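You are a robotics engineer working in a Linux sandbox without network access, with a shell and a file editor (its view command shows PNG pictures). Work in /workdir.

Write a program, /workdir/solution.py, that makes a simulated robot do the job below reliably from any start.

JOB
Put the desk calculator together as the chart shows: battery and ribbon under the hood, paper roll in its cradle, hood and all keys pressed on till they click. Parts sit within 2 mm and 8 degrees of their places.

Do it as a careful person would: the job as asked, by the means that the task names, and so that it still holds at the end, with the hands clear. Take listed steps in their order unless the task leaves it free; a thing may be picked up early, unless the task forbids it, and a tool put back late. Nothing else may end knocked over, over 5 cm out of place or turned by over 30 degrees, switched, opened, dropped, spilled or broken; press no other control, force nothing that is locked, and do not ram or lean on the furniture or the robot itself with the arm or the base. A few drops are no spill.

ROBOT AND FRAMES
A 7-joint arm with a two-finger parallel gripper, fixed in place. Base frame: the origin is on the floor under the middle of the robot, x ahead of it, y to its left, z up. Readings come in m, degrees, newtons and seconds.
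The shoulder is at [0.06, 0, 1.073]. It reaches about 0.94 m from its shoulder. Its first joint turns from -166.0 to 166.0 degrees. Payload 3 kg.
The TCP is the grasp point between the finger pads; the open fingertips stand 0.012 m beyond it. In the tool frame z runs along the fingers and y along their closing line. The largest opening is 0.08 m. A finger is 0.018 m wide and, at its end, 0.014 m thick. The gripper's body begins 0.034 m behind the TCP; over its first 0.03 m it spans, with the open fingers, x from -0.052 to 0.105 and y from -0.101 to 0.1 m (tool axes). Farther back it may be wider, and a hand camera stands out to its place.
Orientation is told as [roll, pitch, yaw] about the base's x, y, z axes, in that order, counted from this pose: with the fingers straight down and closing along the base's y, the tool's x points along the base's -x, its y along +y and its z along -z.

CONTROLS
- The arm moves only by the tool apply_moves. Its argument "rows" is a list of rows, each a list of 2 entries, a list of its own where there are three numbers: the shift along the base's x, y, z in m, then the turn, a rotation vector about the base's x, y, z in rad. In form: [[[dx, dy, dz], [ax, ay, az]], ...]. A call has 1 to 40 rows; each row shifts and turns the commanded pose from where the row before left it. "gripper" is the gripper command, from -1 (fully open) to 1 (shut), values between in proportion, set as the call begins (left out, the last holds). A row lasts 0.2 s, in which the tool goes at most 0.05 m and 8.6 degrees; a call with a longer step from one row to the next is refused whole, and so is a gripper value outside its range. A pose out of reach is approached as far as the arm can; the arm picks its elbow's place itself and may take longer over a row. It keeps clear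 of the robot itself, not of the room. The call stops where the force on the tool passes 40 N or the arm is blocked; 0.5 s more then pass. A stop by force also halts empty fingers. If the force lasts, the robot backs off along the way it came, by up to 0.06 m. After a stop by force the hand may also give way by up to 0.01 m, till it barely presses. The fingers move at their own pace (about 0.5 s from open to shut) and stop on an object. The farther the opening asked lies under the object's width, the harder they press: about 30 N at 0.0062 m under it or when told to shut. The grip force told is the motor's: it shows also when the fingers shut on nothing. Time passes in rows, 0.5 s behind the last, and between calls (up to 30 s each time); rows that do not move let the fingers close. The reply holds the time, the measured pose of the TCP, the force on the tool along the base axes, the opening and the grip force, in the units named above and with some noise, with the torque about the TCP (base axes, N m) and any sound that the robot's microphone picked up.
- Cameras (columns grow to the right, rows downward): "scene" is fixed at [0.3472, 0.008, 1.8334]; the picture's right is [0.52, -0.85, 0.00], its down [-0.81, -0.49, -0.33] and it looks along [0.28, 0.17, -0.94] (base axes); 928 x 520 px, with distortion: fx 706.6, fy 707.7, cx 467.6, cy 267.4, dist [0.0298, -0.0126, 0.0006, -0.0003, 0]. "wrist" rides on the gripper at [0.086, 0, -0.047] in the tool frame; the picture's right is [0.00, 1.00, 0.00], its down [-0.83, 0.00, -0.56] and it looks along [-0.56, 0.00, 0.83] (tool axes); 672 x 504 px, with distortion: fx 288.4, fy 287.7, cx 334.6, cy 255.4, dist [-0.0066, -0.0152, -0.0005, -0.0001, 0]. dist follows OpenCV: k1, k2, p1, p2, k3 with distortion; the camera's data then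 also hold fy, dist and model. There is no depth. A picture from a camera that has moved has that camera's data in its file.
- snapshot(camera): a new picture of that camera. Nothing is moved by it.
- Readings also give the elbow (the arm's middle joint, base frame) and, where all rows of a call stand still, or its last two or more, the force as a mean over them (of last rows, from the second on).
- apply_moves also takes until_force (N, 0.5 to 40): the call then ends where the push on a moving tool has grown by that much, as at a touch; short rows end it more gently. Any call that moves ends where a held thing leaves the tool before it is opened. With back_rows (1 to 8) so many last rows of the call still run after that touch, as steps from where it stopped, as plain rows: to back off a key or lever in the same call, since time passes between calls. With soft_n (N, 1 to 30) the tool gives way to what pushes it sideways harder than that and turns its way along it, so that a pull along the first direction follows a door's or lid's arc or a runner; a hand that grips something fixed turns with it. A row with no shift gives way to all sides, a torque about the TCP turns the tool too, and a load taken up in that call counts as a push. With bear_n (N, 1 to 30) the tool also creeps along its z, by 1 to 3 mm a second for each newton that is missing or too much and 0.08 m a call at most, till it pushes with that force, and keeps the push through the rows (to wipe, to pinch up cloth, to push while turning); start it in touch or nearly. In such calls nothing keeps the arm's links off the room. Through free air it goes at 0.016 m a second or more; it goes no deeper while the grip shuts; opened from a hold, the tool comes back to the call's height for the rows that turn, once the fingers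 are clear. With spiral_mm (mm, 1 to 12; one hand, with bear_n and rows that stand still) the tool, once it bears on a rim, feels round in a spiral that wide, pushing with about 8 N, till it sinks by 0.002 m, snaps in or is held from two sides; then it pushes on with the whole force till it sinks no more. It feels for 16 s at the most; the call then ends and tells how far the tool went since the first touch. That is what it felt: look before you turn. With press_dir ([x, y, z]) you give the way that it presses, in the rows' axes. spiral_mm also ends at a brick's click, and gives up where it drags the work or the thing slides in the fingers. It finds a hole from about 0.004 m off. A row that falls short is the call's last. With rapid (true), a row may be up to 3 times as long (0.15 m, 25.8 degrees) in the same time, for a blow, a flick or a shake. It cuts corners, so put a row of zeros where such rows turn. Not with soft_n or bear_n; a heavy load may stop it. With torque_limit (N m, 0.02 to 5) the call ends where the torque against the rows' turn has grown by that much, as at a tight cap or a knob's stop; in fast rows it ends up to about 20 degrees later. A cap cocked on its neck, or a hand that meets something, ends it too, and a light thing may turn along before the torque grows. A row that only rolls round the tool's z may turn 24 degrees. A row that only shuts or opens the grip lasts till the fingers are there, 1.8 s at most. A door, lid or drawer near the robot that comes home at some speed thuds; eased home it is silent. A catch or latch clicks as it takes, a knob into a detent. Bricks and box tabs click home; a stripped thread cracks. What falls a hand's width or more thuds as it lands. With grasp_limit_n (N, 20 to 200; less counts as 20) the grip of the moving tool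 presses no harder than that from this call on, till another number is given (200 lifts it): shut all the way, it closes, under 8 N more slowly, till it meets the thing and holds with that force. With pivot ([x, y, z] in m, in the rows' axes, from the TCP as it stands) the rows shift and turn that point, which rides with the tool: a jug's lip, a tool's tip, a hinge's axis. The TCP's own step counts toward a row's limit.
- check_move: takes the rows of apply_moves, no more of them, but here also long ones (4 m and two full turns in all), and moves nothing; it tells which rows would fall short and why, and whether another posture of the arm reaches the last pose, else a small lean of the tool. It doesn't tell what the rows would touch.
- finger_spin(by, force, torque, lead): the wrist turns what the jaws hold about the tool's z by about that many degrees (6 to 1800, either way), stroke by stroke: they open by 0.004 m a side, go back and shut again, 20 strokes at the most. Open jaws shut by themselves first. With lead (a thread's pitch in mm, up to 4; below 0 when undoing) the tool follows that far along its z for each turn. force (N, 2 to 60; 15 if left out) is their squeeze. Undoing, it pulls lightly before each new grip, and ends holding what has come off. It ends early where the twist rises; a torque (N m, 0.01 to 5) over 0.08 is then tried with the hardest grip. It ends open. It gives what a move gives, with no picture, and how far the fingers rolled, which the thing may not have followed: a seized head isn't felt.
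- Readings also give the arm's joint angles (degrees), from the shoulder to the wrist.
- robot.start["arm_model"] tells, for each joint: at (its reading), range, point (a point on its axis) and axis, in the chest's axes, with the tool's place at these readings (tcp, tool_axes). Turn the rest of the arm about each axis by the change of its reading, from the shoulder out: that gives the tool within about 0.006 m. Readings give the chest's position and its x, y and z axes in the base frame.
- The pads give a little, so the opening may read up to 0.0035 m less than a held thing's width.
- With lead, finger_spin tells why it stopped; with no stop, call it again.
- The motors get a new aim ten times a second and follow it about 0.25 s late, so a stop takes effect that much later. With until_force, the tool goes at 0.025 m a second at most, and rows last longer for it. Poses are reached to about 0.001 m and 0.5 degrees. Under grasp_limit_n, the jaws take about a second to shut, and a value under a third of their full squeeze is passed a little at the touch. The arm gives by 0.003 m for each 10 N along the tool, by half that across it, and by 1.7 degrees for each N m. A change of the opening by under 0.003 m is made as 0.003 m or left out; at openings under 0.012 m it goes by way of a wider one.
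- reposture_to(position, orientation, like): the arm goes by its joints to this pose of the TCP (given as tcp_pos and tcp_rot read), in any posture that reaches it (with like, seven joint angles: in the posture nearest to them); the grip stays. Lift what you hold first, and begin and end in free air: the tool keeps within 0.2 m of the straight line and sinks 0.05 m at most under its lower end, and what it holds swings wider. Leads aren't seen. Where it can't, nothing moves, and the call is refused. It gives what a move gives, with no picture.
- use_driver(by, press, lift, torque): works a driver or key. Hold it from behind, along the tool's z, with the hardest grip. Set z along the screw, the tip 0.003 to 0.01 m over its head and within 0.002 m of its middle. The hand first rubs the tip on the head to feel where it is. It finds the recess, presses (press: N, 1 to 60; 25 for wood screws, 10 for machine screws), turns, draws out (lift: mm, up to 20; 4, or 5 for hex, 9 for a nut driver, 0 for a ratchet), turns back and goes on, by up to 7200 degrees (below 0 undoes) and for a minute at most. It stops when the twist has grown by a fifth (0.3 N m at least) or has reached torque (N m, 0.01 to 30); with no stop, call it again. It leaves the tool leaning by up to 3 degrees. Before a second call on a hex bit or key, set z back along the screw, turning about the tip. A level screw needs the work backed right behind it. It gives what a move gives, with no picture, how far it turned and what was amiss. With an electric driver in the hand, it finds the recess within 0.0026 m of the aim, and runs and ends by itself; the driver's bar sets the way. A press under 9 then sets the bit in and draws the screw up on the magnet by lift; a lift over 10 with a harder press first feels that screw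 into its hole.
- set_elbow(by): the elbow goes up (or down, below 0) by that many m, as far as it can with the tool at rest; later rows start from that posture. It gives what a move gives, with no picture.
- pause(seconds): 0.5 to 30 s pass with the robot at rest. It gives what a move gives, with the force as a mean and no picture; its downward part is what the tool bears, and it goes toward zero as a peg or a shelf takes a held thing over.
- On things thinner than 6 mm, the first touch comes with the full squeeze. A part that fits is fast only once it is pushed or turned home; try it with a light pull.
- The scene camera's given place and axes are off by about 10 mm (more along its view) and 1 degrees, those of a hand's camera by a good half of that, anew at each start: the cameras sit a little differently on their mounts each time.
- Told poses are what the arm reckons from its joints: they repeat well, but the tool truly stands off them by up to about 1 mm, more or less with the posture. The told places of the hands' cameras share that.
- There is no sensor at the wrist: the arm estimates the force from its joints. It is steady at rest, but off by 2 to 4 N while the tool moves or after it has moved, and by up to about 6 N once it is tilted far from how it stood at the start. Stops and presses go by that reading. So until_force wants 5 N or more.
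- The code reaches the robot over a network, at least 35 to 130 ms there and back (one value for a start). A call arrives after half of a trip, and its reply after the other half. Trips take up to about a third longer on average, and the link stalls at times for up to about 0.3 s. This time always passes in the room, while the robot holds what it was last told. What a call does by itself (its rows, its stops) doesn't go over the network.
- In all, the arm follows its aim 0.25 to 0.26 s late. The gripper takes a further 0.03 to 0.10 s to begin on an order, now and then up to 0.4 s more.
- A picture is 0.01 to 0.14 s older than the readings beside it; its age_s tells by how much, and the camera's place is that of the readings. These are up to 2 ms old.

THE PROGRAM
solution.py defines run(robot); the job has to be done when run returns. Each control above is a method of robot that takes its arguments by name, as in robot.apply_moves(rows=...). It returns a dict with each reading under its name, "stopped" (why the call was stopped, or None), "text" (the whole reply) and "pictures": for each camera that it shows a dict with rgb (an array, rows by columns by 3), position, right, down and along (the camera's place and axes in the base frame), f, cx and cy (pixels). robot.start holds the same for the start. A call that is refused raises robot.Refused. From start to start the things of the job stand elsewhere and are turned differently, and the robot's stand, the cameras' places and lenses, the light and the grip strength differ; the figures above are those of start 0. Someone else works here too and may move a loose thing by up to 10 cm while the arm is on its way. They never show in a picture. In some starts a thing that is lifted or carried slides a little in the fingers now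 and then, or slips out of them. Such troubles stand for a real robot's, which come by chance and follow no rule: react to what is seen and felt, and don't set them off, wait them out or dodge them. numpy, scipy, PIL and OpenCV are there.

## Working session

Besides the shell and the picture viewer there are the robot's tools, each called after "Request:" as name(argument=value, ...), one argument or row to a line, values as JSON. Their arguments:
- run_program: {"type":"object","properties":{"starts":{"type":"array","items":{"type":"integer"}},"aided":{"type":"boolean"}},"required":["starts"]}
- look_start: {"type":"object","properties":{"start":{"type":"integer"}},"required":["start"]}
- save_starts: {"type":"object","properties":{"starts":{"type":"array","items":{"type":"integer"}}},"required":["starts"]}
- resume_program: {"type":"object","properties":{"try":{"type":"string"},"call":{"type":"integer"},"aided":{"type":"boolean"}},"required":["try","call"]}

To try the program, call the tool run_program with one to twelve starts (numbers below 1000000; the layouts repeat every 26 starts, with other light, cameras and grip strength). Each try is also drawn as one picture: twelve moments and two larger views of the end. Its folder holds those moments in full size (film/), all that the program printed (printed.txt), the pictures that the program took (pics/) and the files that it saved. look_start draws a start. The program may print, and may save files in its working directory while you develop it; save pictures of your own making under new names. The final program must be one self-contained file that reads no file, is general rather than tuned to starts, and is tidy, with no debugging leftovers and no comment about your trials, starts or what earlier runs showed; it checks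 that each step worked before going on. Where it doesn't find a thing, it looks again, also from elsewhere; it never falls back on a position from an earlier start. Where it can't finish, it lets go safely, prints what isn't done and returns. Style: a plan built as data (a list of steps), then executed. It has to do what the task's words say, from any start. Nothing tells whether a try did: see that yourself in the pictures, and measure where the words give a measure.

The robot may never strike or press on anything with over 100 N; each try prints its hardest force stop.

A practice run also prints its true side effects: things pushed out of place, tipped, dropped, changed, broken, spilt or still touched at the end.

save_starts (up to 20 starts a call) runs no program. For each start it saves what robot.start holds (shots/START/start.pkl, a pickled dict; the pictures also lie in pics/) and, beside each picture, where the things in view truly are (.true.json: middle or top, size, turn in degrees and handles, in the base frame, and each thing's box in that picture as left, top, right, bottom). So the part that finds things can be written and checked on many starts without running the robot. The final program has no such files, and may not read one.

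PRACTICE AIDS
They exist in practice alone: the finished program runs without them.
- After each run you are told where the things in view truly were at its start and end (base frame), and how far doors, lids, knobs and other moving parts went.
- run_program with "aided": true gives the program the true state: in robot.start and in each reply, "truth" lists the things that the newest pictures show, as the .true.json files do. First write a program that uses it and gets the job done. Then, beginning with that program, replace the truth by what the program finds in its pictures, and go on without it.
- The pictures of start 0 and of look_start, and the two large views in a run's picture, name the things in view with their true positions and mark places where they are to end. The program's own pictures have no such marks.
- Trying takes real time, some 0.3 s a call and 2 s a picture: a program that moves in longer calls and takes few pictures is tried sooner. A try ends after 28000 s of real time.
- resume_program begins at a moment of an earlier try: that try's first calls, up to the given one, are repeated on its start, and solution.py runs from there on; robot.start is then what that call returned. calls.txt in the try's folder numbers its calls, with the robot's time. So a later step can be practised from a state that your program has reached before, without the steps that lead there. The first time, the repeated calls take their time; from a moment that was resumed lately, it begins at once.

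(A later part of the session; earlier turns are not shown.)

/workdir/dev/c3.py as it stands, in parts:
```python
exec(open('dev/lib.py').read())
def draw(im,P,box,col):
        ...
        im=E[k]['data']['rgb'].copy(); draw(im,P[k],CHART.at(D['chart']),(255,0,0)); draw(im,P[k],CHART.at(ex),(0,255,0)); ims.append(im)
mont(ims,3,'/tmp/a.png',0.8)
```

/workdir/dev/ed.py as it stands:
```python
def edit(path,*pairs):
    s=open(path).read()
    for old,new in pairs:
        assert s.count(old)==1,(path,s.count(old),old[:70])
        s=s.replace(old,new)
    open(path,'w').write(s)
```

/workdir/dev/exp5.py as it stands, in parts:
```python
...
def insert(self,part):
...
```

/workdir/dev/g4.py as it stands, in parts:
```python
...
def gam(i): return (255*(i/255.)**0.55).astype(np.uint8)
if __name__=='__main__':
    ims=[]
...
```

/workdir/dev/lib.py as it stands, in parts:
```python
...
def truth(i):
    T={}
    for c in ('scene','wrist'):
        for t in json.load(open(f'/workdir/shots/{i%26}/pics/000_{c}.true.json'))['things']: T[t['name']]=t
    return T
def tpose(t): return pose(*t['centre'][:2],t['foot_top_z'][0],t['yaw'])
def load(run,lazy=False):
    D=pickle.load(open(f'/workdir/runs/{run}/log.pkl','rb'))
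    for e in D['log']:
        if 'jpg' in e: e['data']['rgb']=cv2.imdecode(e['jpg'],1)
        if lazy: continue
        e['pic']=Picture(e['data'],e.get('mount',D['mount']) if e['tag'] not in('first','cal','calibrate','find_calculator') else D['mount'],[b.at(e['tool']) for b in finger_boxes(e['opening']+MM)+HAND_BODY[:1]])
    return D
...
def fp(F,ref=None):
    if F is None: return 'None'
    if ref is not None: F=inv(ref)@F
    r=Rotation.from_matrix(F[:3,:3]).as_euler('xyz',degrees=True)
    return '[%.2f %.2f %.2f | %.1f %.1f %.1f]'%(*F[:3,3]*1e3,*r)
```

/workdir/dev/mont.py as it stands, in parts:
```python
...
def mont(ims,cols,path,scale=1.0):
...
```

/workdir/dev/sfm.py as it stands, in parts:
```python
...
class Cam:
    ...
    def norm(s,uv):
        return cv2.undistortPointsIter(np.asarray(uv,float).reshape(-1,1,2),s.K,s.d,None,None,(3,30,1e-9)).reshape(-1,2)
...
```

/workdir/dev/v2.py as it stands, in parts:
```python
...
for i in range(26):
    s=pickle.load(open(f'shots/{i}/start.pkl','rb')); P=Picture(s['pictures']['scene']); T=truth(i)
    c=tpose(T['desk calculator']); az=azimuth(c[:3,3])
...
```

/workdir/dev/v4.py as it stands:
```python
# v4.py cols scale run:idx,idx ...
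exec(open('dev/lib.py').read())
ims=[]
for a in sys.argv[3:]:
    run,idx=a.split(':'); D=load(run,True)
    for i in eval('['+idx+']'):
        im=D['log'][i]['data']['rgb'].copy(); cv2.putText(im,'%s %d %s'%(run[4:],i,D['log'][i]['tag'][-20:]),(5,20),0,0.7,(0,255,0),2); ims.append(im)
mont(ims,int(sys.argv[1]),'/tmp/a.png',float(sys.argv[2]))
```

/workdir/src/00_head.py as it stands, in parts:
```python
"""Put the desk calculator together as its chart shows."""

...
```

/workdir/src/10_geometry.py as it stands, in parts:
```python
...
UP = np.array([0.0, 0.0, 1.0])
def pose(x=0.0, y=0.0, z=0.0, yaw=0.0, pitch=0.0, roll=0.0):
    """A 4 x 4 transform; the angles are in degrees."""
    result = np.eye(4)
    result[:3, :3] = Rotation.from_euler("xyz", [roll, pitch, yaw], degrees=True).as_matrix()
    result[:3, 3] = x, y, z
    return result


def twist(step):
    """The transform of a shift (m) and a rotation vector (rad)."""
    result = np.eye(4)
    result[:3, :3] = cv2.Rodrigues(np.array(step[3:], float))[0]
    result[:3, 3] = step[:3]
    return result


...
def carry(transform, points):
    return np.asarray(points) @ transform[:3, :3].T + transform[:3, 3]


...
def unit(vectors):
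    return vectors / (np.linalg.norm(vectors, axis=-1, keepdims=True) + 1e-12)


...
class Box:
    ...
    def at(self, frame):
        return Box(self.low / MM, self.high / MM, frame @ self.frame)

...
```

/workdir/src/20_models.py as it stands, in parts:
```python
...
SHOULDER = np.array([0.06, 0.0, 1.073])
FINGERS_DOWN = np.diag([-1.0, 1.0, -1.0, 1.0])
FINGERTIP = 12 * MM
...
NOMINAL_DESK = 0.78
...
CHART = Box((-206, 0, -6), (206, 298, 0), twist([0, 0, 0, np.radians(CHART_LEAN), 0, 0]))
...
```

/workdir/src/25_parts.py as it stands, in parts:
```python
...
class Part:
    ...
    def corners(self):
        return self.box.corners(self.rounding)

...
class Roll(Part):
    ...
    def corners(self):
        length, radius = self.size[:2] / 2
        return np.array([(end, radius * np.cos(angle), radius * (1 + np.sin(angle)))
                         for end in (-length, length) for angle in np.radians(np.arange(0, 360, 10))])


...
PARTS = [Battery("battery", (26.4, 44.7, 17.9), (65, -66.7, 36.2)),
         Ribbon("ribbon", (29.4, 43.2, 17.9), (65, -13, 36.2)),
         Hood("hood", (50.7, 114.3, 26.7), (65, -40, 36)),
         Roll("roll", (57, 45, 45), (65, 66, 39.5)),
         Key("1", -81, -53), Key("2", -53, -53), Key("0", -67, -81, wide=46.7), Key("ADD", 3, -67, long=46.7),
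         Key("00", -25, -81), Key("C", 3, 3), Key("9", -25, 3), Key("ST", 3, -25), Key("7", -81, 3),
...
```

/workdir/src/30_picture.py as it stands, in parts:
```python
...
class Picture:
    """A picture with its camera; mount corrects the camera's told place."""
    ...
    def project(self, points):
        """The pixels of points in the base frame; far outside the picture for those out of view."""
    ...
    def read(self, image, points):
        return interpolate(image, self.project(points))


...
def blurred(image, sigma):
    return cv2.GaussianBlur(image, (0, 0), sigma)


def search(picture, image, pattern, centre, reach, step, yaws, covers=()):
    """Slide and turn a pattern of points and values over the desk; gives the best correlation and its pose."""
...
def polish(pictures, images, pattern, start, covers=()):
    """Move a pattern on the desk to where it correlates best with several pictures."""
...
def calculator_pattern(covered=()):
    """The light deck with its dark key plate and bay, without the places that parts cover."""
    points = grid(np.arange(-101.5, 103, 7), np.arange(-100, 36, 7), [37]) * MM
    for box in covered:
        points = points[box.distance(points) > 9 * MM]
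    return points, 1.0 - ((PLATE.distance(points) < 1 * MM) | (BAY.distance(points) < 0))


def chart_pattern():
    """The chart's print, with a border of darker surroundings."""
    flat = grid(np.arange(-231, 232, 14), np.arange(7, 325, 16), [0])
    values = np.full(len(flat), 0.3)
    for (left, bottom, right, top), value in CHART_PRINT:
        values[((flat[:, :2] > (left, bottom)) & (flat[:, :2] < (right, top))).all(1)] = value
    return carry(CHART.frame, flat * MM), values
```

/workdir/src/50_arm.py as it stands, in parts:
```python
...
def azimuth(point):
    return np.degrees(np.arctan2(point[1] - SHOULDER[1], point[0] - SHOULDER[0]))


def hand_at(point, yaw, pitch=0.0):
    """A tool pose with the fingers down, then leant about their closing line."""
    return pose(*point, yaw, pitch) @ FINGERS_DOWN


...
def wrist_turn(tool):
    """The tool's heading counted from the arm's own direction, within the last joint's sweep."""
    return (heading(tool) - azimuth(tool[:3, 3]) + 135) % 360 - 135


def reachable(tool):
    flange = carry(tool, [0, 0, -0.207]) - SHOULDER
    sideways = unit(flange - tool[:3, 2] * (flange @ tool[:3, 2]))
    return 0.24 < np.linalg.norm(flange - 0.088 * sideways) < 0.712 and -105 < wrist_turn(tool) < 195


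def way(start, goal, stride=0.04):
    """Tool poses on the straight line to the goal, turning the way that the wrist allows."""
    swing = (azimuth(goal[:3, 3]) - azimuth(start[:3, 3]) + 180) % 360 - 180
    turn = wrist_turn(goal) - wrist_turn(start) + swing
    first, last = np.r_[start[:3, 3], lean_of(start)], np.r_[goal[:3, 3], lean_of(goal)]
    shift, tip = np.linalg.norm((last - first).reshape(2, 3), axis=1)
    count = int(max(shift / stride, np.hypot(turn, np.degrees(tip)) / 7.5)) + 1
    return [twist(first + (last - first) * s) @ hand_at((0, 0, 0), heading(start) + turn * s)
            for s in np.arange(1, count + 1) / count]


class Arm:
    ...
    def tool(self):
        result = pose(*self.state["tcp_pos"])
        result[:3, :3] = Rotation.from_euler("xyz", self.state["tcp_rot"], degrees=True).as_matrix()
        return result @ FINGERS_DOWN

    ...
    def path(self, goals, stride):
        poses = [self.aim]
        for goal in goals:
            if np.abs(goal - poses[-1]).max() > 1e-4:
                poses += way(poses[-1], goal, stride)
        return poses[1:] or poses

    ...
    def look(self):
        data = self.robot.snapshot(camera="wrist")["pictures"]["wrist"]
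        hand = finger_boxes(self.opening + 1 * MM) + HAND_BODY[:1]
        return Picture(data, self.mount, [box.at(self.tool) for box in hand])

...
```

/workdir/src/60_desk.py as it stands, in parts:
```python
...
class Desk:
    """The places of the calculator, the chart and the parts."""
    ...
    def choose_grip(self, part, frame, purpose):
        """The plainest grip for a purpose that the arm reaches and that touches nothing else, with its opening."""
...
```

View /workdir/start0/pics/000_scene.png

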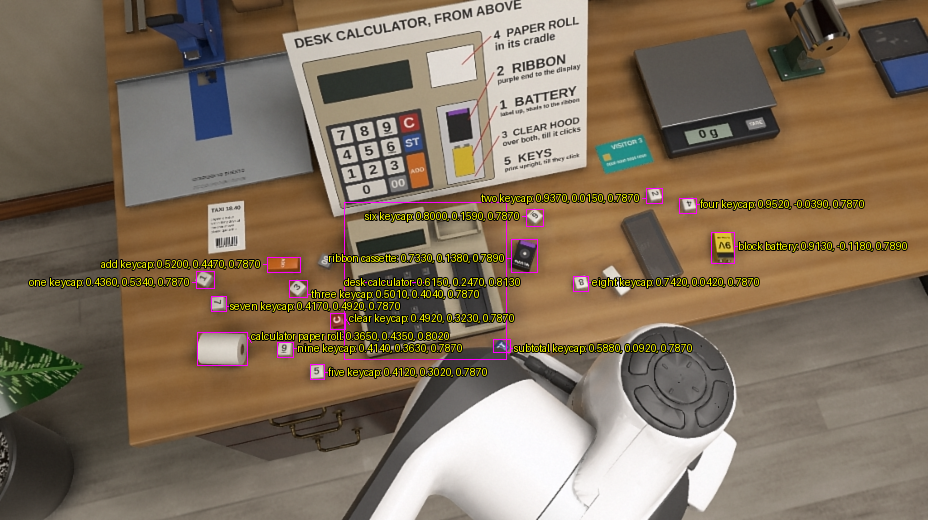

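```bash
cd /workdir && cat dev/mont.py && cat > dev/c4.py <<'EOF'
exec(open('dev/lib.py').read())
def draw(im,P,box,col):
    c=box.corners()
    for i in range(8):
        for j in range(i):
            if bin(i^j).count('1')==1:
                pts=c[i]+(c[j]-c[i])*np.linspace(0,1,40)[:,None]; ok=((pts-P.eye)@P.frame[:3,2])>0.03
                uv=P.project(pts[ok]); 
                if len(uv)>1: cv2.polylines(im,[uv.astype(np.int32)],False,col,2,cv2.LINE_AA)
if __name__=='__main__':
  ims=[];R={}
  for i in range(26):
    s=pickle.load(open(f'shots/{i}/start.pkl','rb')); P=Picture(s['pictures']['scene'])
    image, pattern = blurred(P.rgb[..., 0], 1.5), calculator_pattern()
    _, frame = search(P, image, pattern, np.array([0.3, 0.2, NOMINAL_DESK]), 0.7, 0.007, range(0, 360, 8))
    sc, C = polish([P], [image], pattern, frame)
    T=tpose(truth(i)['desk calculator'])
    middle, pattern = C[:3, 3], chart_pattern()
    image = blurred(P.rgb[..., 2], 3)
    s1, frame = search(P, image, pattern, middle, 0.45, 0.012, azimuth(middle) + np.arange(-180, 1, 6))
    s2, frame = polish([P], [image], pattern, frame)
    print(i,'%.2f'%sc,fp(C,T),'%.2f %.2f'%(s1,s2),fp(frame,C), fp(T),flush=True)
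    R[i]=(C,frame)
    im=s['pictures']['scene']['rgb'].copy(); draw(im,P,CHART.at(frame),(255,0,0)); cv2.putText(im,str(i),(5,40),0,1.5,(0,255,0),3); ims.append(im)
  pickle.dump(R,open('/tmp/R.pkl','wb'))
  mont(ims,5,'/tmp/a.png',0.42)
EOF
time python3 dev/c4.py
```

```text
import sys,pickle,numpy as np,cv2
def mont(ims,cols,path,scale=1.0):
    ims=[cv2.resize(i,None,fx=scale,fy=scale,interpolation=cv2.INTER_AREA if scale<1 else cv2.INTER_CUBIC) for i in ims]
    h=max(i.shape[0] for i in ims);w=max(i.shape[1] for i in ims)
    rows=(len(ims)+cols-1)//cols
    M=np.zeros((rows*h,cols*w,3),np.uint8)
    for k,i in enumerate(ims):
        if i.ndim==2: i=np.dstack([i]*3)
        M[k//cols*h:k//cols*h+i.shape[0],k%cols*w:k%cols*w+i.shape[1]]=np.clip(i,0,255)
    cv2.imwrite(path,M[...,::-1])
0 0.96 [-3.54 -10.57 0.00 | 0.0 0.0 -0.4] 0.79 0.90 [89.40 140.62 0.00 | 0.0 0.0 -1.9] [615.00 247.00 780.00 | 0.0 0.0 -45.0]
1 0.82 [-29.04 -25.60 0.00 | 0.0 0.0 -0.3] 0.68 0.71 [110.44 -80.83 0.00 | 0.0 0.0 -91.8] [109.00 673.00 780.00 | 0.0 0.0 87.0]
2 0.90 [27.43 -0.03 0.00 | 0.0 0.0 -0.8] 0.79 0.89 [162.45 -85.90 0.00 | 0.0 0.0 -95.5] [583.00 256.00 780.00 | 0.0 0.0 50.0]
3 0.90 [18.24 12.55 0.00 | 0.0 0.0 0.6] 0.84 0.90 [100.66 148.54 0.00 | 0.0 0.0 -4.9] [544.00 460.00 780.00 | 0.0 0.0 -45.0]
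4 0.92 [5.74 -1.35 0.00 | 0.0 0.0 0.7] 0.79 0.89 [113.62 157.19 0.00 | 0.0 0.0 2.9] [459.00 547.00 780.00 | 0.0 0.0 -50.0]
5 0.96 [9.67 8.47 0.00 | 0.0 0.0 0.1] 0.60 0.88 [90.37 141.61 0.00 | 0.0 0.0 -1.4] [651.00 212.00 780.00 | 0.0 0.0 -45.0]
6 0.87 [32.49 -3.31 0.00 | 0.0 0.0 1.9] 0.75 0.83 [84.45 126.07 0.00 | 0.0 0.0 -3.3] [332.00 389.00 780.00 | 0.0 0.0 -45.0]
7 0.97 [31.33 29.21 0.00 | 0.0 0.0 0.2] 0.81 0.90 [89.17 143.79 0.00 | 0.0 0.0 -1.9] [615.00 247.00 780.00 | 0.0 0.0 -45.0]
8 0.93 [-19.44 25.26 0.00 | 0.0 0.0 0.4] 0.79 0.84 [96.66 166.29 0.00 | 0.0 0.0 1.1] [474.00 460.00 780.00 | 0.0 0.0 -45.0]
9 0.93 [-16.63 -1.78 0.00 | 0.0 0.0 1.2] 0.81 0.90 [97.84 154.05 0.00 | 0.0 0.0 -1.0] [474.00 318.00 780.00 | 0.0 0.0 -45.0]
10 0.93 [-21.32 11.65 0.00 | 0.0 0.0 1.0] 0.86 0.89 [93.48 142.85 0.00 | 0.0 0.0 -2.1] [474.00 460.00 780.00 | 0.0 0.0 -45.0]
11 0.96 [0.09 2.61 0.00 | 0.0 0.0 0.6] 0.83 0.89 [88.56 139.66 0.00 | 0.0 0.0 -1.0] [310.00 560.00 780.00 | 0.0 0.0 0.0]
12 0.91 [-6.52 -38.72 0.00 | 0.0 0.0 -0.1] 0.80 0.87 [89.10 131.02 0.00 | 0.0 0.0 0.3] [474.00 460.00 780.00 | 0.0 0.0 -45.0]
13 0.92 [19.21 -13.80 0.00 | 0.0 0.0 0.9] 0.77 0.87 [90.35 136.62 0.00 | 0.0 0.0 -0.1] [544.00 247.00 780.00 | 0.0 0.0 -45.0]
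14 0.92 [8.22 6.20 0.00 | 0.0 0.0 0.9] 0.74 0.81 [93.27 169.92 0.00 | 0.0 0.0 0.8] [403.00 460.00 780.00 | 0.0 0.0 -45.0]
15 0.93 [-13.42 -16.05 0.00 | 0.0 0.0 1.4] 0.82 0.91 [92.17 138.87 0.00 | 0.0 0.0 -1.5] [615.00 247.00 780.00 | 0.0 0.0 -45.0]
16 0.96 [-9.06 2.03 0.00 | 0.0 0.0 0.2] 0.72 0.88 [89.49 154.98 0.00 | 0.0 0.0 -2.7] [544.00 318.00 780.00 | 0.0 0.0 -45.0]
17 0.85 [-68.77 -31.89 0.00 | 0.0 0.0 87.7] 0.81 0.89 [133.55 -163.86 0.00 | 0.0 0.0 -86.7] [544.00 389.00 780.00 | 0.0 0.0 -45.0]
18 0.91 [0.60 30.90 0.00 | 0.0 0.0 1.6] 0.76 0.84 [96.06 141.20 0.00 | 0.0 0.0 0.6] [403.00 530.00 780.00 | 0.0 0.0 -45.0]
19 0.82 [-14.37 -1.87 0.00 | 0.0 0.0 2.4] 0.78 0.84 [90.68 143.70 0.00 | 0.0 0.0 -2.4] [615.00 247.00 780.00 | 0.0 0.0 -45.0]
20 0.89 [5.89 -6.17 0.00 | 0.0 0.0 1.0] 0.81 0.90 [107.65 148.32 0.00 | 0.0 0.0 -1.1] [580.00 283.00 780.00 | 0.0 0.0 -45.0]
21 0.92 [-2.44 -16.64 0.00 | 0.0 0.0 0.7] 0.82 0.90 [90.75 138.64 0.00 | 0.0 0.0 -1.2] [403.00 389.00 780.00 | 0.0 0.0 -45.0]
22 0.89 [23.74 -8.19 0.00 | 0.0 0.0 0.9] 0.78 0.86 [104.77 141.99 0.00 | 0.0 0.0 -1.8] [615.00 318.00 780.00 | 0.0 0.0 -45.0]
23 0.92 [-8.48 11.69 0.00 | 0.0 0.0 1.4] 0.83 0.90 [95.84 141.45 0.00 | 0.0 0.0 -1.7] [310.00 560.00 780.00 | 0.0 0.0 0.0]
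24 0.86 [19.10 11.17 0.00 | 0.0 0.0 0.8] 0.77 0.86 [101.27 154.58 0.00 | 0.0 0.0 -4.4] [403.00 460.00 780.00 | 0.0 0.0 -45.0]
25 0.94 [-4.16 0.80 0.00 | 0.0 0.0 1.2] 0.83 0.87 [87.53 144.17 0.00 | 0.0 0.0 -0.4] [260.00 610.00 780.00 | 0.0 0.0 0.0]
real	0m27.263s
user	0m27.262s
sys	0m0.116s
```

View /tmp/a.png

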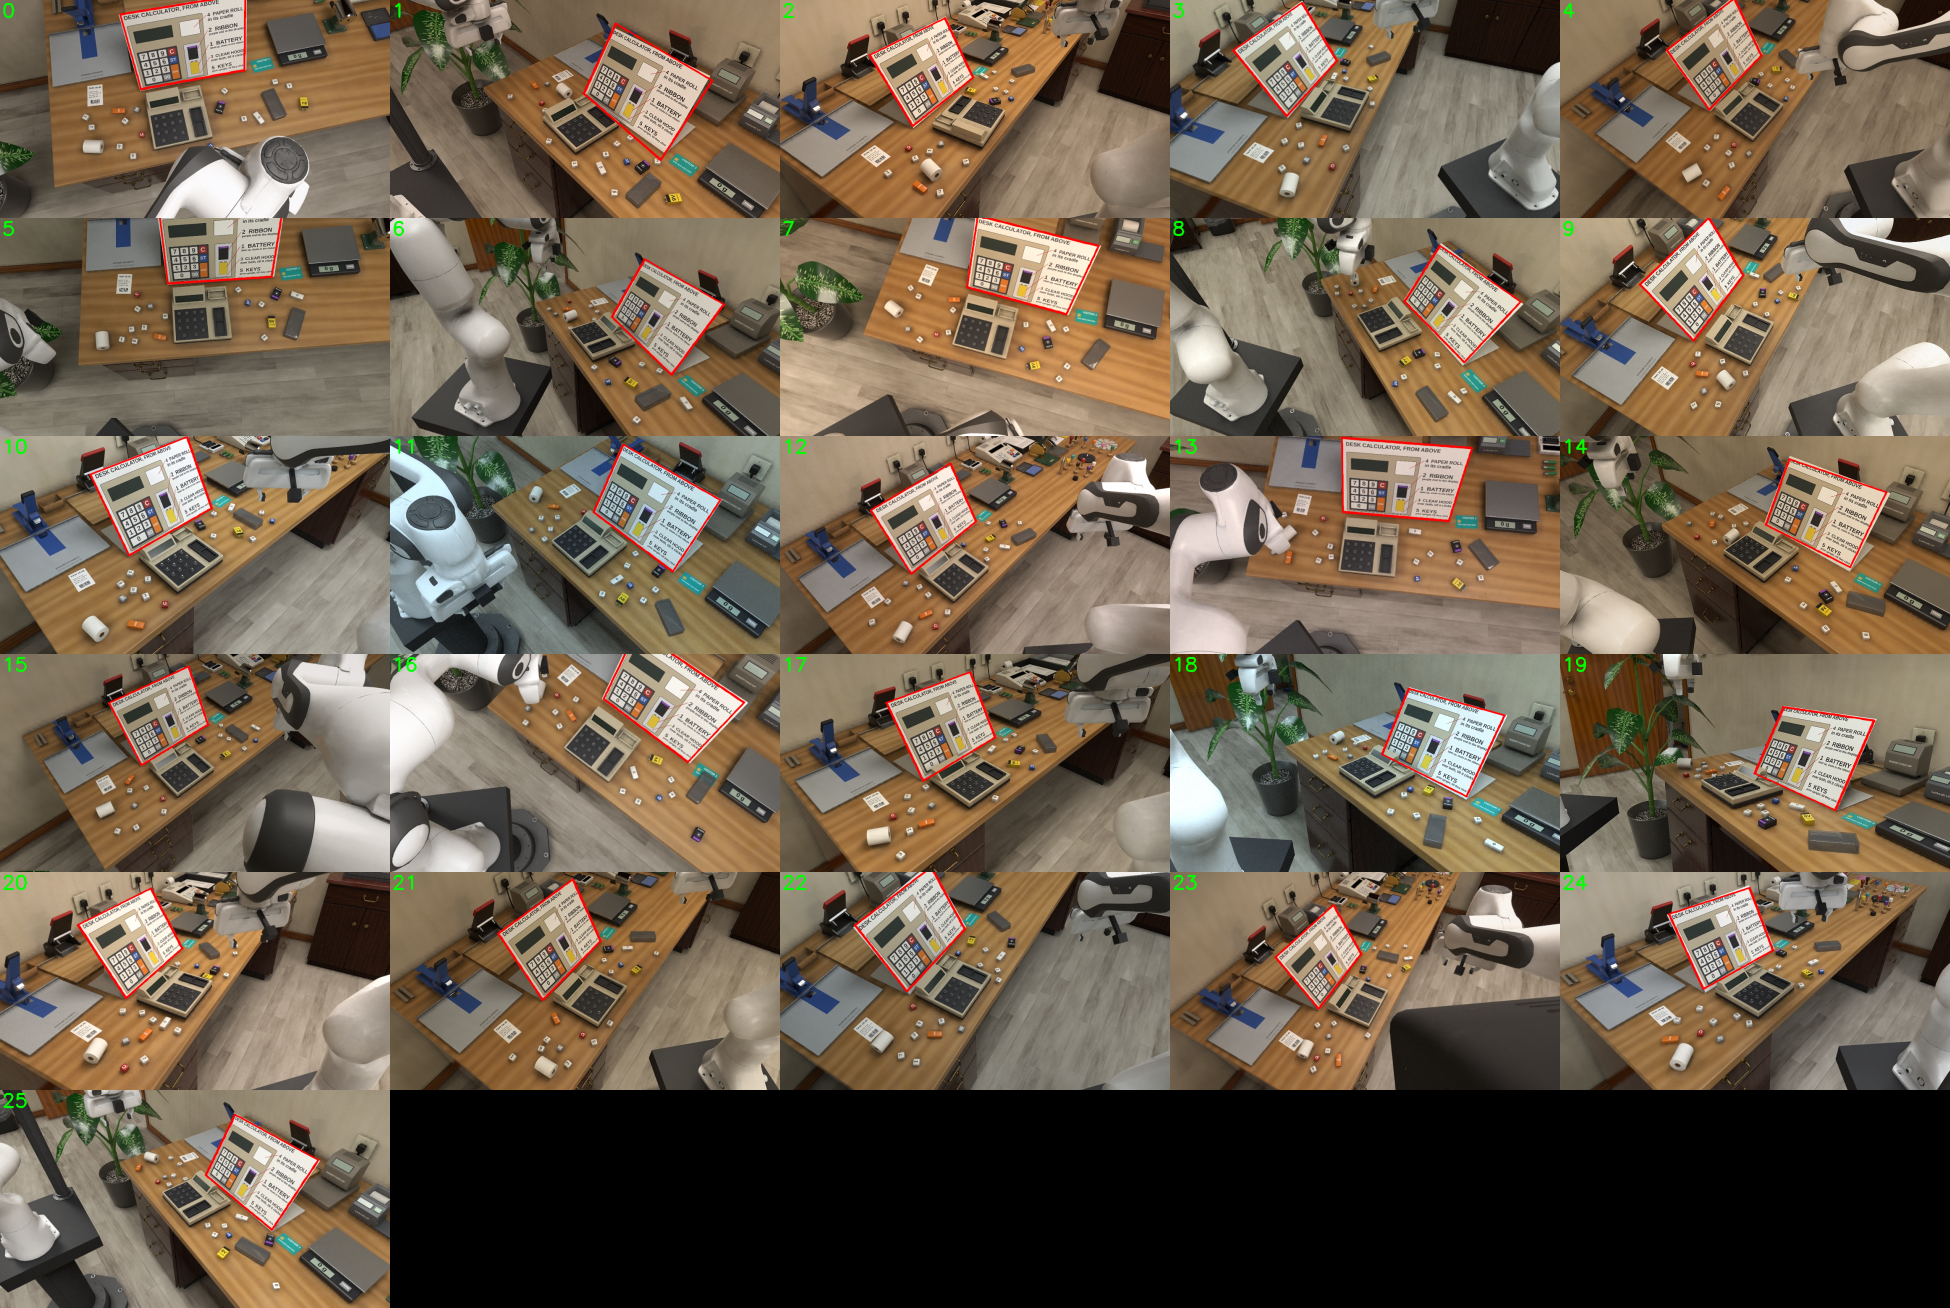

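```bash
cd /workdir && grep -n -B12 -A14 "fell short" runs/019_start0/dev.txt | cut -c1-200 | head -70; python3 -c "
import pickle,numpy as np
s=pickle.load(open('shots/0/start.pkl','rb'));m=s['arm_model']
for k in m: print(k,np.round(m[k],4).tolist() if not isinstance(m[k],(str,dict)) else m[k])"; head -c 1500 runs/019_start0/calls.txt
```

```text
528-     -> plan_grip ('[-3.73 0.00 -4.83 | 180.0 25.0 0.0]', 'tip', 25, 51)
529-   #302 t656 n19 op25  [16.37 -151.75 49.73 | 0.9 -25.9 121.3] e(-0.4 0.2 -0.4) w24.5 F(-0 0 -1) q(6 8 -116)  
530-   #303 look 102
531-     -> fit_part ('[2.12 -0.15 0.47 | -0.2 -1.7 0.5]', 0.86, -0.14)
532-   #304 t657 n1   [16.67 -151.74 37.43 | 0.9 -25.9 121.4] e(0.2 0.1 0.3) w24.5 F(1 -1 -0) q(6 9 -118)  
533-   #305 t659 n6  uf [16.06 -151.71 18.63 | 0.9 -25.9 121.4] e(-0.0 0.0 -0.2) w24.5 F(1 0 -1) q(5 10 -122)  
534-   #306 t660 n1 op0  [15.99 -151.64 18.73 | 0.9 -25.9 121.4] e(-0.1 0.1 -0.1) w18.2 F(1 -0 -1) q(5 10 -122)  
535-     -> pick [-3.60 0.00 -4.72 | 180.0 25.0 0.0]False
536-  set_down real 988
537-     -> free_place ('[453.17 254.61 793.78 | -180.0 70.0 -150.8]', '[450.01 252.84 789.52 | -29.2 90.0 0.0]')
538-   #307 t668 n22   [-99.09 -143.95 37.72 | -27.0 28.4 -143.2] e(36.7 -1.9 7.3) w18.2 F(2 1 1) q(129 -70 -209)  
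539-   #308 t669 n2   [-99.02 -143.88 37.72 | -26.9 28.3 -143.3] e(36.8 -1.9 7.3) w18.2 F(2 1 1) q(129 -70 -209)  
540:     TROUBLE set_down the arm fell short of a pose
541:     TROUBLE install:1 the arm fell short of a pose
542- recover real 1009
543-   #309 t670 n2   [-99.21 -143.73 60.92 | -26.9 28.3 -143.3] e(-0.1 0.1 -6.8) w18.2 F(1 0 -3) q(130 -74 -208)  
544-   #310 t671 n2   [-99.14 -143.65 60.62 | -26.9 28.4 -143.3] e(-0.1 0.2 -7.1) w18.2 F(1 0 -3) q(130 -74 -208)  
545-   #311 t672 n2   [-99.25 -144.65 67.32 | -26.9 28.3 -143.3] e(-0.2 -0.8 -0.4) w18.2 F(2 -1 -3) q(130 -75 -208)  
546-  set_down real 1014
547-     -> free_place ('[453.08 254.77 793.78 | -180.0 70.0 -153.9]', '[449.83 253.18 789.52 | -26.1 90.0 0.0]')
548-   #312 t673 n7   [-99.25 -144.79 67.22 | -26.9 29.0 -142.8] e(36.9 -2.9 36.8) w18.2 F(1 -2 -2) q(130 -75 -209)  
549-   #313 t674 n2   [-99.32 -144.72 67.22 | -26.9 29.0 -142.8] e(36.8 -2.9 36.8) w18.2 F(1 -2 -2) q(130 -75 -209)  
550:     TROUBLE set_down the arm fell short of a pose
551:     TROUBLE recover the arm fell short of a pose
552- install:1 real 1018
553-  pick:1 real 1018
554-   approach:1 real 1018
555-   #314 t680 n24   [-53.51 -148.20 260.11 | -0.1 -0.1 70.4] e(-0.3 0.1 0.1) w18.2 F(-0 1 -2) q(108 -109 -47)  
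556-     TROUBLE approach:1 a change of posture was refused: it found no way there; nothing moved
557-     TROUBLE pick:1 a change of posture was refused: it found no way there; nothing moved
558-     TROUBLE install:1 a change of posture was refused: it found no way there; nothing moved
559- recover real 1028
560-   #316 t681 n2   [-53.42 -148.18 290.11 | -0.1 -0.1 70.4] e(-0.0 0.1 0.0) w18.2 F(1 2 -1) q(107 -112 -46)  
561-  set_down real 1029
562-     -> free_place ('[513.01 179.94 793.78 | -180.0 70.0 -157.0]', '[509.67 178.53 789.52 | -23.0 90.0 0.0]')
563-   #317 t690 n27   [-41.09 -147.81 30.43 | -0.2 44.8 -109.7] e(-0.4 0.6 -0.2) w18.2 F(2 0 0) q(135 -124 -51)  
564-   #318 t692 n8  uf [-40.65 -147.66 17.83 | 0.5 44.9 -109.2] e(-0.0 0.7 -0.3) w18.2 F(1 0 2) q(133 -124 -56)  
565-   #319 t693 n1 op28  [-40.65 -147.66 17.73 | 0.4 44.9 -109.2] e(-0.1 0.7 -0.3) w28.3 F(1 -0 0) q(133 -124 -56)  
at [-4.78, -23.19, -2.69, 134.34, -1.05, 68.81, -6.7]
range [[-164.0, 164.0], [-99.0, 99.0], [-164.0, 164.0], [6.0, 174.0], [-164.0, 164.0], [-33.0, 179.0], [-209.0, 119.0]]
point [[0.06, 0.0, 0.0], [0.06, 0.0, 0.0], [-0.064, 0.0104, 0.2905], [0.0112, 0.0002, 0.3229], [0.3961, -0.0476, 0.2611], [0.3961, -0.0476, 0.2611], [0.4835, -0.058, 0.1542]]
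axis [[0.0, 0.0, 1.0], [0.0833, 0.9965, 0.0], [-0.3924, 0.0328, 0.9192], [0.1261, 0.9918, 0.0184], [0.9259, -0.111, -0.3612], [0.1195, 0.9928, 0.0013], [0.0004, 0.0013, -1.0]]
1 0.1 s snapshot
2 3.4 s apply_moves
3 3.5 s snapshot
4 5.5 s apply_moves
5 5.6 s snapshot
6 8.7 s apply_moves
7 8.8 s snapshot
8 11.4 s apply_moves
9 11.5 s snapshot
10 13.8 s apply_moves
11 13.9 s snapshot
12 17.5 s apply_moves
13 17.6 s snapshot
14 21.4 s apply_moves
15 21.5 s snapshot
16 27.7 s apply_moves
17 27.8 s snapshot
18 30.0 s apply_moves
19 31.6 s apply_moves
20 31.8 s snapshot
21 34.9 s apply_moves
22 35.0 s snapshot
23 37.4 s apply_moves
24 37.5 s snapshot
25 39.8 s apply_moves
26 39.9 s snapshot
27 43.5 s apply_moves
28 43.6 s snapshot
29 47.0 s apply_moves
30 47.1 s snapshot
31 52.7 s apply_moves
32 52.9 s snapshot
33 56.8 s apply_moves
34 56.9 s snapshot
35 58.8 s apply_moves
36 58.9 s snapshot
37 61.0 s apply_moves
38 61.1 s snapshot
39 63.0 s apply_moves
40 63.1 s snapshot
41 65.8 s apply_moves
42 65.9 s snapshot
43 68.4 s apply_moves
44 68.5 s snapshot
45 70.4 s apply_moves
46 70.5 s snapshot
47 72.3 s apply_moves
48 72.5 s snapshot
49 74.2 s apply_moves
50 74.3 s snapshot
51 75.9 s apply_moves
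52 76.0 s snapshot
53 77.7 s apply_moves
54 77.8 s snapshot
55 90.0 s apply_moves
56 90.1 s snapshot
57 93.0 s apply_moves
58 93.2 s snapshot
59 94.5 s apply_moves
60 96.5 s apply_moves
61 97.6 s apply_moves
62 101.8 s apply_moves
63 104.0 s apply_moves
64 105.1 s apply_moves
65 106.3 s apply_moves
66 112.8 s apply_moves
67 112.9 s snapshot
68 115.6 s apply_moves
69 115.8 s snapshot
70 118.6 s apply_moves
71 118.7 s snapshot
72 120.1 s apply_moves
73 122.2 s apply_Traceback (most recent call last):
  File "<string>", line 4, in <module>
    for k in m: print(k,np.round(m[k],4).tolist() if not isinstance(m[k],(str,dict)) else m[k])
                        ~~~~~~~~^^^^^^^^
    return _wrapfunc(a, 'round', decimals=decimals, out=out)
    return _wrapit(obj, method, *args, **kwds)
    result = getattr(arr, method)(*args, **kwds)
numpy._core._exceptions._UFuncOutputCastingError: Cannot cast ufunc 'multiply' output from dtype('float64') to dtype('bool') with casting rule 'same_kind'
```

```bash
cd /workdir && cat > dev/k2.py <<'EOF'
exec(open('dev/lib.py').read())
s=pickle.load(open('shots/0/start.pkl','rb'));m=s['arm_model']
at=np.array(m['at']);Pn=np.array(m['point']);Ax=np.array(m['axis'])
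T0=np.eye(4);T0[:3,3]=m['tcp'];ta=m['tool_axes']
T0[:3,:3]=np.array([ta[k] for k in 'xyz']).T if isinstance(ta,dict) else np.array(ta).T
def fk(q):
    T=np.eye(4)
    for a,p,d in zip(Ax,Pn,np.radians(np.array(q)-at)):
        T=T@pose(*p)@twist(np.r_[0,0,0,unit(a)*d])@pose(*-p)
    return pose(0,0,1.073)@T@T0
UPPER_ARM,FOREARM,FOREARM_KINK,WRIST_OFFSET,HAND_LENGTH=0.3266,0.3928,np.radians(12.1),0.088,0.207
def joints(tool):
    flange, fingers = carry(tool, [0, 0, -HAND_LENGTH]) - SHOULDER, tool[:3, 2]
    forearm = unit(flange * [1, 1, 0])
    for _ in range(3):
        outward = unit(forearm - fingers * (forearm @ fingers))
        wrist = flange - WRIST_OFFSET * outward
        span = np.linalg.norm(wrist)
        slope = np.arcsin(wrist[2] / span) - FOREARM_KINK - np.arccos(min((span ** 2 + FOREARM ** 2 - UPPER_ARM ** 2) / (2 * span * FOREARM), 1))
        forearm = unit(wrist * [1, 1, 0]) * np.cos(slope) + UP * np.sin(slope)
    under=unit(wrist * [1, 1, 0]) * np.sin(slope) - UP * np.cos(slope)
    q6=np.degrees(np.arccos(forearm@fingers)); q5=np.degrees(np.arctan2(np.cross(forearm,under)@fingers,under@fingers))
    q7=np.degrees(np.arctan2(outward@tool[:3,1],-outward@tool[:3,0]))
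    return span,q5,q6,q7,under@fingers
if __name__=='__main__':
    rng=np.random.default_rng(0); print(fp(fk(at)@FINGERS_DOWN),s['tcp_pos'])
    n=0
    while n<14:
        q=[rng.uniform(-30,90),rng.uniform(-20,70),0,rng.uniform(30,140),rng.uniform(-60,60),rng.uniform(10,110),rng.uniform(-200,110)]
        T=fk(q)
        if abs(T[2,3]-0.82)<0.04 and T[2,2]<-0.6:
            n+=1; print(np.round(q),np.round(joints(T),2),round(wrist_turn(T)),reachable(T))
    for r in (0.3,0.4,0.5,0.6,0.7,0.8,0.88):
        print(r,[ '%d:%.0f/%.2f'%(p,joints(hand_at((0.06+r,0,0.79),0,p))[2]*np.sign(joints(hand_at((0.06+r,0,0.79),0,p))[4]),joints(hand_at((0.06+r,0,0.79),0,p))[0]) for p in (30,0,-20,-30,-45)])
EOF
python3 dev/k2.py
```

```text
[483.60 -57.80 1127.20 | 0.1 -0.0 -0.2] [0.4838, -0.0578, 1.127]
[66. 63.  0. 59.  5. 54. 89.] [ 0.69  4.68 54.3  88.64  0.81] -92 True
[  11.   19.    0.  136.    7.   36. -125.] [   0.42    7.46   35.91 -124.95    0.58] 118 True
[  89.   50.    0.   83.   -9.   98. -173.] [   0.63   -9.28   97.77 -173.22    0.98] 180 True
[ 71.  18.   0. 138.  57.  60.  34.] [ 0.41 56.83 60.3  35.35  0.48] -95 True
[ 80.  23.   0. 125.  24.  39.  38.] [ 0.47 24.18 39.4  38.56  0.58] -60 True
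[72. 54.  0. 73. -4. 92. 11.] [ 0.66 -3.98 92.43 10.97  1.  ] -8 True
[  53.   33.    0.  111.    2.   56. -111.] [   0.54    2.41   56.31 -111.08    0.83] 109 True
[ 42.  26.   0. 122.  18.  35.  90.] [ 0.49 18.28 34.87 90.07  0.54] -106 False
[ 23.  50.   0.  85. -38.  40. -22.] [  0.63 -38.11  39.52 -23.13   0.5 ] 54 True
[  4.  46.   0.  93.  48.  55. -74.] [  0.6   48.05  54.72 -72.74   0.55] 33 True
[ -20.   32.    0.  111.   35.   69. -160.] [   0.54   35.43   68.84 -158.92    0.76] 127 True
[ -8.  22.   0. 139. -58.  47. -96.] [  0.4  -58.16  46.98 -98.69   0.39] 158 True
[   3.   44.    0.   90.   -7.   76. -196.] [  0.61  -7.18  75.67 164.07   0.96] 202 False
[ 59.  28.   0. 120.   8.  22.  -1.] [ 0.5   7.79 22.3  -0.65  0.38] -6 True
0.3 ['30:45/0.33', '0:2/0.23', '-20:-6/0.32', '-30:-20/0.28', '-45:-42/0.23']
0.4 ['30:54/0.43', '0:11/0.32', '-20:-23/0.27', '-30:-11/0.38', '-45:-33/0.32']
0.5 ['30:64/0.53', '0:20/0.42', '-20:-12/0.37', '-30:-2/0.48', '-45:-24/0.42']
0.6 ['30:76/0.63', '0:30/0.52', '-20:-1/0.46', '-30:-17/0.45', '-45:-14/0.52']
0.7 ['30:103/0.73', '0:43/0.62', '-20:11/0.56', '-30:-5/0.54', '-45:-1/0.62']
0.8 ['30:104/0.83', '0:67/0.72', '-20:26/0.66', '-30:10/0.64', '-45:-13/0.62']
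0.88 ['30:104/0.91', '0:72/0.80', '-20:49/0.74', '-30:31/0.72', '-45:4/0.70']
```

```bash
cd /workdir && cat > dev/k3.py <<'EOF'
exec(open('dev/k2.py').read().split("if __name__")[0])
import re
print([ (i,round(min(np.hypot(t['centre'][0]-.06,t['centre'][1]) for t in truth(i).values()),2)) for i in range(26)])
rows=[]
for run in sorted(glob.glob('runs/01[6-9]_*')):
    try: D=pickle.load(open(run+'/log.pkl','rb'))
    except Exception: continue
    for e in D['log']:
        j=joints(e['tool']); rows.append((j[4],j[1],j[2],j[3],wrist_turn(e['tool']),j[0],run[5:],e['tag'][-20:]))
    del D
rows.sort()
for r in rows[:25]: print(np.round(r[:6],2),r[6:])
print(len(rows), np.percentile([r[0] for r in rows],[1,5,20,50]))
q7=np.array([(r[3]+225)%360-225 for r in rows]); print(q7.min(),q7.max(), np.percentile(np.abs([r[1] for r in rows]),[50,90,99,100]))
EOF
python3 dev/k3.py
```

```text
[(0, np.float64(0.46)), (1, np.float64(0.53)), (2, np.float64(0.45)), (3, np.float64(0.55)), (4, np.float64(0.57)), (5, np.float64(0.49)), (6, np.float64(0.36)), (7, np.float64(0.45)), (8, np.float64(0.55)), (9, np.float64(0.42)), (10, np.float64(0.55)), (11, np.float64(0.47)), (12, np.float64(0.54)), (13, np.float64(0.45)), (14, np.float64(0.51)), (15, np.float64(0.45)), (16, np.float64(0.49)), (17, np.float64(0.49)), (18, np.float64(0.51)), (19, np.float64(0.48)), (20, np.float64(0.46)), (21, np.float64(0.4)), (22, np.float64(0.56)), (23, np.float64(0.46)), (24, np.float64(0.46)), (25, np.float64(0.54))]
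[ 3.000e-02 -7.301e+01  5.520e+00  3.351e+01 -3.694e+01  3.800e-01] ('019_start24', 'ick:ADD/approach:ADD')
[ 5.000e-02  7.325e+01  9.780e+00 -5.456e+01  2.850e+01  4.100e-01] ('016_start3', ':1/pick:1/approach:1')
[  0.16 -11.59   9.3   11.98  -5.59   0.46] ('016_start3', 'install:1/insert:1')
[1.7000e-01 1.2560e+01 9.8700e+00 1.5986e+02 1.9188e+02 3.8000e-01] ('017_start17', 'pick:4/approach:4')
[ 0.17 -5.95  9.83  5.74 -3.25  0.3 ] ('016_start6', 'calibrate')
[  0.17  44.07  14.   -57.5   29.9    0.44] ('017_start15', 'all:hood/insert:hood')
[  0.17  44.08  14.08 -57.21  29.51   0.44] ('016_start7', 'all:hood/insert:hood')
[   0.18   65.43   25.33 -111.23   58.68    0.41] ('019_start0', ':1/pick:1/approach:1')
[   0.18  -31.82   12.57 -116.01  137.76    0.35] ('016_start2', ':5/pick:5/approach:5')
[ 0.2  -4.03 11.45  5.16 -2.84  0.34] ('018_start21', 'calibrate')
[  0.21 -11.3   12.17  21.15 -13.59   0.33] ('016_start6', 'install:6/insert:6')
[  0.22   0.14  12.81 -92.03  91.92   0.42] ('016_start6', ':6/pick:6/approach:6')
[ 0.25 -0.02 14.57  1.14 -1.13  0.4 ] ('017_start16', 'calibrate')
[ 0.25 -2.82 14.75  5.24 -3.21  0.4 ] ('016_start14', 'calibrate')
[ 0.26 -1.62 14.82  2.44 -1.27  0.4 ] ('019_start16', 'calibrate')
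[ 0.26 -2.85 14.87  5.36 -3.3   0.4 ] ('019_start24', 'calibrate')
[  0.26  29.94  17.47 -47.55  25.67   0.45] ('016_start3', ':1/pick:1/approach:1')
[ 0.27 -2.44 15.75  4.08 -2.27  0.41] ('018_start20', 'calibrate')
[  0.27  19.97  16.88 -50.79  34.8    0.42] ('016_start1', ':9/pick:9/approach:9')
[  0.27   0.49  15.86  63.39 -63.79   0.28] ('016_start6', ':2/pick:2/approach:2')
[  0.28  29.4   19.05 -89.95  65.85   0.37] ('019_start24', ':8/pick:8/approach:8')
[ 2.90e-01 -6.60e-01  1.66e+01  4.90e-01  1.00e-02  4.20e-01] ('018_start19', 'calibrate')
[ 0.29 -0.94 16.74  1.8  -1.08  0.43] ('017_start15', 'calibrate')
[ 0.29  0.5  16.75 -0.21 -0.17  0.43] ('019_start23', 'calibrate')
[ 0.29 -0.13 16.9   0.62 -0.53  0.43] ('016_start7', 'calibrate')
6440 [0.38798827 0.55439599 0.63077166 0.73843327]
-200.1360391481416 122.03577601570015 [ 0.1394381   0.39882065 16.67577463 73.24933383]
```

```bash
cd /workdir && cat > /tmp/e.py <<'EOF'
import sys; sys.path.insert(0,'dev'); from ed import edit
edit('src/20_models.py',('''FINGERS_DOWN =''','''UPPER_ARM, FOREARM, FOREARM_KINK = 0.3266, 0.3928, np.radians(12.1)
WRIST_OFFSET, HAND_LENGTH = 0.088, 0.207
FINGERS_DOWN ='''))
edit('src/50_arm.py',('''def reachable(tool):
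    flange = carry(tool, [0, 0, -0.207]) - SHOULDER
    sideways = unit(flange - tool[:3, 2] * (flange @ tool[:3, 2]))
    return 0.24 < np.linalg.norm(flange - 0.088 * sideways) < 0.712 and -105 < wrist_turn(tool) < 195
''','''def reachable(tool):
    """Whether the arm gets to a pose with its elbow up, its wrist bent down and travel left in its last joint."""
    flange, fingers = carry(tool, [0, 0, -HAND_LENGTH]) - SHOULDER, tool[:3, 2]
    forearm = flange * [1, 1, 0]
    for _ in range(3):
        outward = unit(forearm - fingers * (forearm @ fingers))
        wrist = flange - WRIST_OFFSET * outward
        span, ahead = np.linalg.norm(wrist), unit(wrist * [1, 1, 0])
        droop = np.arccos(min((span ** 2 + FOREARM ** 2 - UPPER_ARM ** 2) / (2 * span * FOREARM), 1))
        slope = np.arcsin(wrist[2] / span) - droop - FOREARM_KINK
        forearm = ahead * np.cos(slope) + UP * np.sin(slope)
    bend = fingers @ (ahead * np.sin(slope) - UP * np.cos(slope))
    last_joint = (np.degrees(np.arctan2(-outward @ tool[:3, 1], -outward @ tool[:3, 0])) + 135) % 360 - 135
    return (0.24 < span < 0.712 and bend > 0.4 * np.hypot(*fingers[:2])
            and all(-105 < turn < 195 for turn in (last_joint, wrist_turn(tool))))
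'''))
EOF
python3 /tmp/e.py && cat > /tmp/t.py <<'EOF'
exec(open('dev/k2.py').read().split("if __name__")[0])
for r in (0.28,0.3,0.4,0.5,0.6,0.7,0.8,0.86,0.88,0.9,0.92,0.94):
    print(r,[p for p in range(45,-50,-5) if reachable(hand_at((0.06+r,0,0.79),0,p))],'side',[p for p in range(45,-50,-15) if reachable(hand_at((0.06+r,0,0.79),90,p))])
t=time.time()
T=hand_at((0.6,0,0.8),10,10)
for _ in range(1000): reachable(T)
print(time.time()-t)
EOF
python3 /tmp/t.py
```

```text
0.28 [45, 40, 35, 30, 25, 20, 15] side [45, -45]
0.3 [45, 40, 35, 30, 25, 20, 15, 10, 5] side [45, 30, -30, -45]
0.4 [45, 40, 35, 30, 25, 20, 15, 10, 5, 0, -5] side [45, 30, 15, 0, -15, -30, -45]
0.5 [45, 40, 35, 30, 25, 20, 15, 10, 5, 0, -5, -10] side [45, 30, 15, 0, -15, -30, -45]
0.6 [45, 40, 35, 30, 25, 20, 15, 10, 5, 0, -5, -10, -15] side [45, 30, 15, 0, -15, -30, -45]
0.7 [25, 20, 15, 10, 5, 0, -5, -10, -15, -20] side [45, 30, 15, 0, -15, -30, -45]
0.8 [-5, -10, -15, -20, -25] side []
0.86 [-25, -30, -35] side []
0.88 [-35] side []
0.9 [] side []
0.92 [] side []
0.94 [] side []
0.11110544204711914
```

```bash
cd /workdir && cat > /tmp/e.py <<'EOF'
import sys; sys.path.insert(0,'dev'); from ed import edit
edit('src/50_arm.py',('''    return (0.24 < span < 0.712 and bend > 0.4 * np.hypot(*fingers[:2])
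''','''    return (0.22 < span < 0.712 and bend > 0.4 * abs(fingers @ np.cross(UP, ahead)) + 0.03
'''))
EOF
python3 /tmp/e.py && python3 /tmp/t.py && cat > dev/k4.py <<'EOF'
exec(open('dev/k2.py').read().split("if __name__")[0])
R=pickle.load(open('/tmp/R.pkl','rb'))
for i in range(26):
    T=truth(i); d=Desk(); d.calculator=tpose(T['desk calculator']); d.chart=R[i][1]
    if i not in (1,2): d.chart=d.calculator@pose(0.09,0.142)
    for p in PARTS:
        for n,t in T.items():
            if n.startswith(NAMES[p.name]): d.lying[p]=tpose(t)
    out=[]
    for p,f in d.lying.items():
        r=np.hypot(f[0,3]-.06,f[1,3])
        if r>0.78 or r<0.42:
            g=d.choose_grip(p,f,'seat'); k='seat'
            if not g: g=d.choose_grip(p,f,'move'); k='move'
            out.append('%s %.2f %s'%(p.name,r,'NONE' if not g else '%s c%.0f %s'%(k,g[0].cost,np.round(joints(f@g[0].tool)[1:3]))))
    print(i,' | '.join(out))
EOF
python3 dev/k4.py
```

```text
0.28 [45, 40, 35, 30, 25, 20, 15, 10, 5] side [45, -45]
0.3 [45, 40, 35, 30, 25, 20, 15, 10, 5, 0] side [45, 0, -45]
0.4 [45, 40, 35, 30, 25, 20, 15, 10, 5, 0, -5] side [45, 30, 15, 0, -15, -30, -45]
0.5 [45, 40, 35, 30, 25, 20, 15, 10, 5, 0, -5, -10] side [45, 30, 15, 0, -15, -30, -45]
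0.6 [45, 40, 35, 30, 25, 20, 15, 10, 5, 0, -5, -10, -15] side [45, 30, 15, 0, -15, -30, -45]
0.7 [25, 20, 15, 10, 5, 0, -5, -10, -15, -20, -25] side [45, 30, 15, 0, -15, -30, -45]
0.8 [-5, -10, -15, -20, -25, -30, -35] side []
0.86 [-25, -30, -35, -40] side []
0.88 [-35, -40, -45] side []
0.9 [] side []
0.92 [] side []
0.94 [] side []
0.11881709098815918
0 battery 0.86 move c46 [-47.  45.] | 2 0.88 move c60 [-34.  33.] | 4 0.89 move c87 [-30.  20.]
1 battery 0.82 move c13 [-0. 49.] | 2 0.83 NONE | 4 0.79 NONE
2 2 0.85 seat c22 [10. 42.]
3 ribbon 0.81 seat c14 [ 5. 48.] | 2 0.84 seat c22 [ 5. 34.] | 5 0.79 seat c2 [-0. 63.]
4 roll 0.82 seat c17 [-10.  60.] | 5 0.79 seat c2 [ 0. 60.]
5 ribbon 0.85 move c46 [-3. 36.] | 2 0.78 move c47 [-0. 60.]
6 2 0.36 seat c2 [-0.  9.] | ST 0.39 seat c2 [ 0. 12.]
7 4 0.83 seat c12 [-3. 52.]
8 2 0.79 seat c2 [-0. 61.]
9 
10 
11 ribbon 0.83 move c24 [19. 44.] | 8 0.81 seat c12 [-9. 52.]
12 3 0.78 seat c2 [-0. 60.]
13 
14 
15 2 0.86 move c22 [ 7. 41.] | 4 0.78 seat c2 [ 0. 60.]
16 
17 8 0.83 seat c12 [ 4. 54.] | 6 0.80 seat c12 [ 9. 50.]
18 roll 0.82 seat c32 [28. 61.] | C 0.79 seat c2 [ 0. 64.] | 3 0.81 seat c12 [ 1. 47.]
19 
20 2 0.78 seat c2 [-0. 60.]
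21 6 0.40 seat c2 [ 0. 13.]
22 battery 0.80 move c16 [10. 51.]
23 2 0.89 move c65 [-6. 15.] | 8 0.90 move c110 [-3. 16.] | 4 0.87 seat c37 [-36.  33.]
24 
25 ribbon 0.88 move c63 [-9. 20.] | 8 0.89 move c60 [ 3. 21.]
```

```bash
cd /workdir && python3 dev/v4.py 4 0.6 019_start0:0,1,2,5,6,11,12,14 019_start17:0,1,2,6
```

```text
(no output)
```

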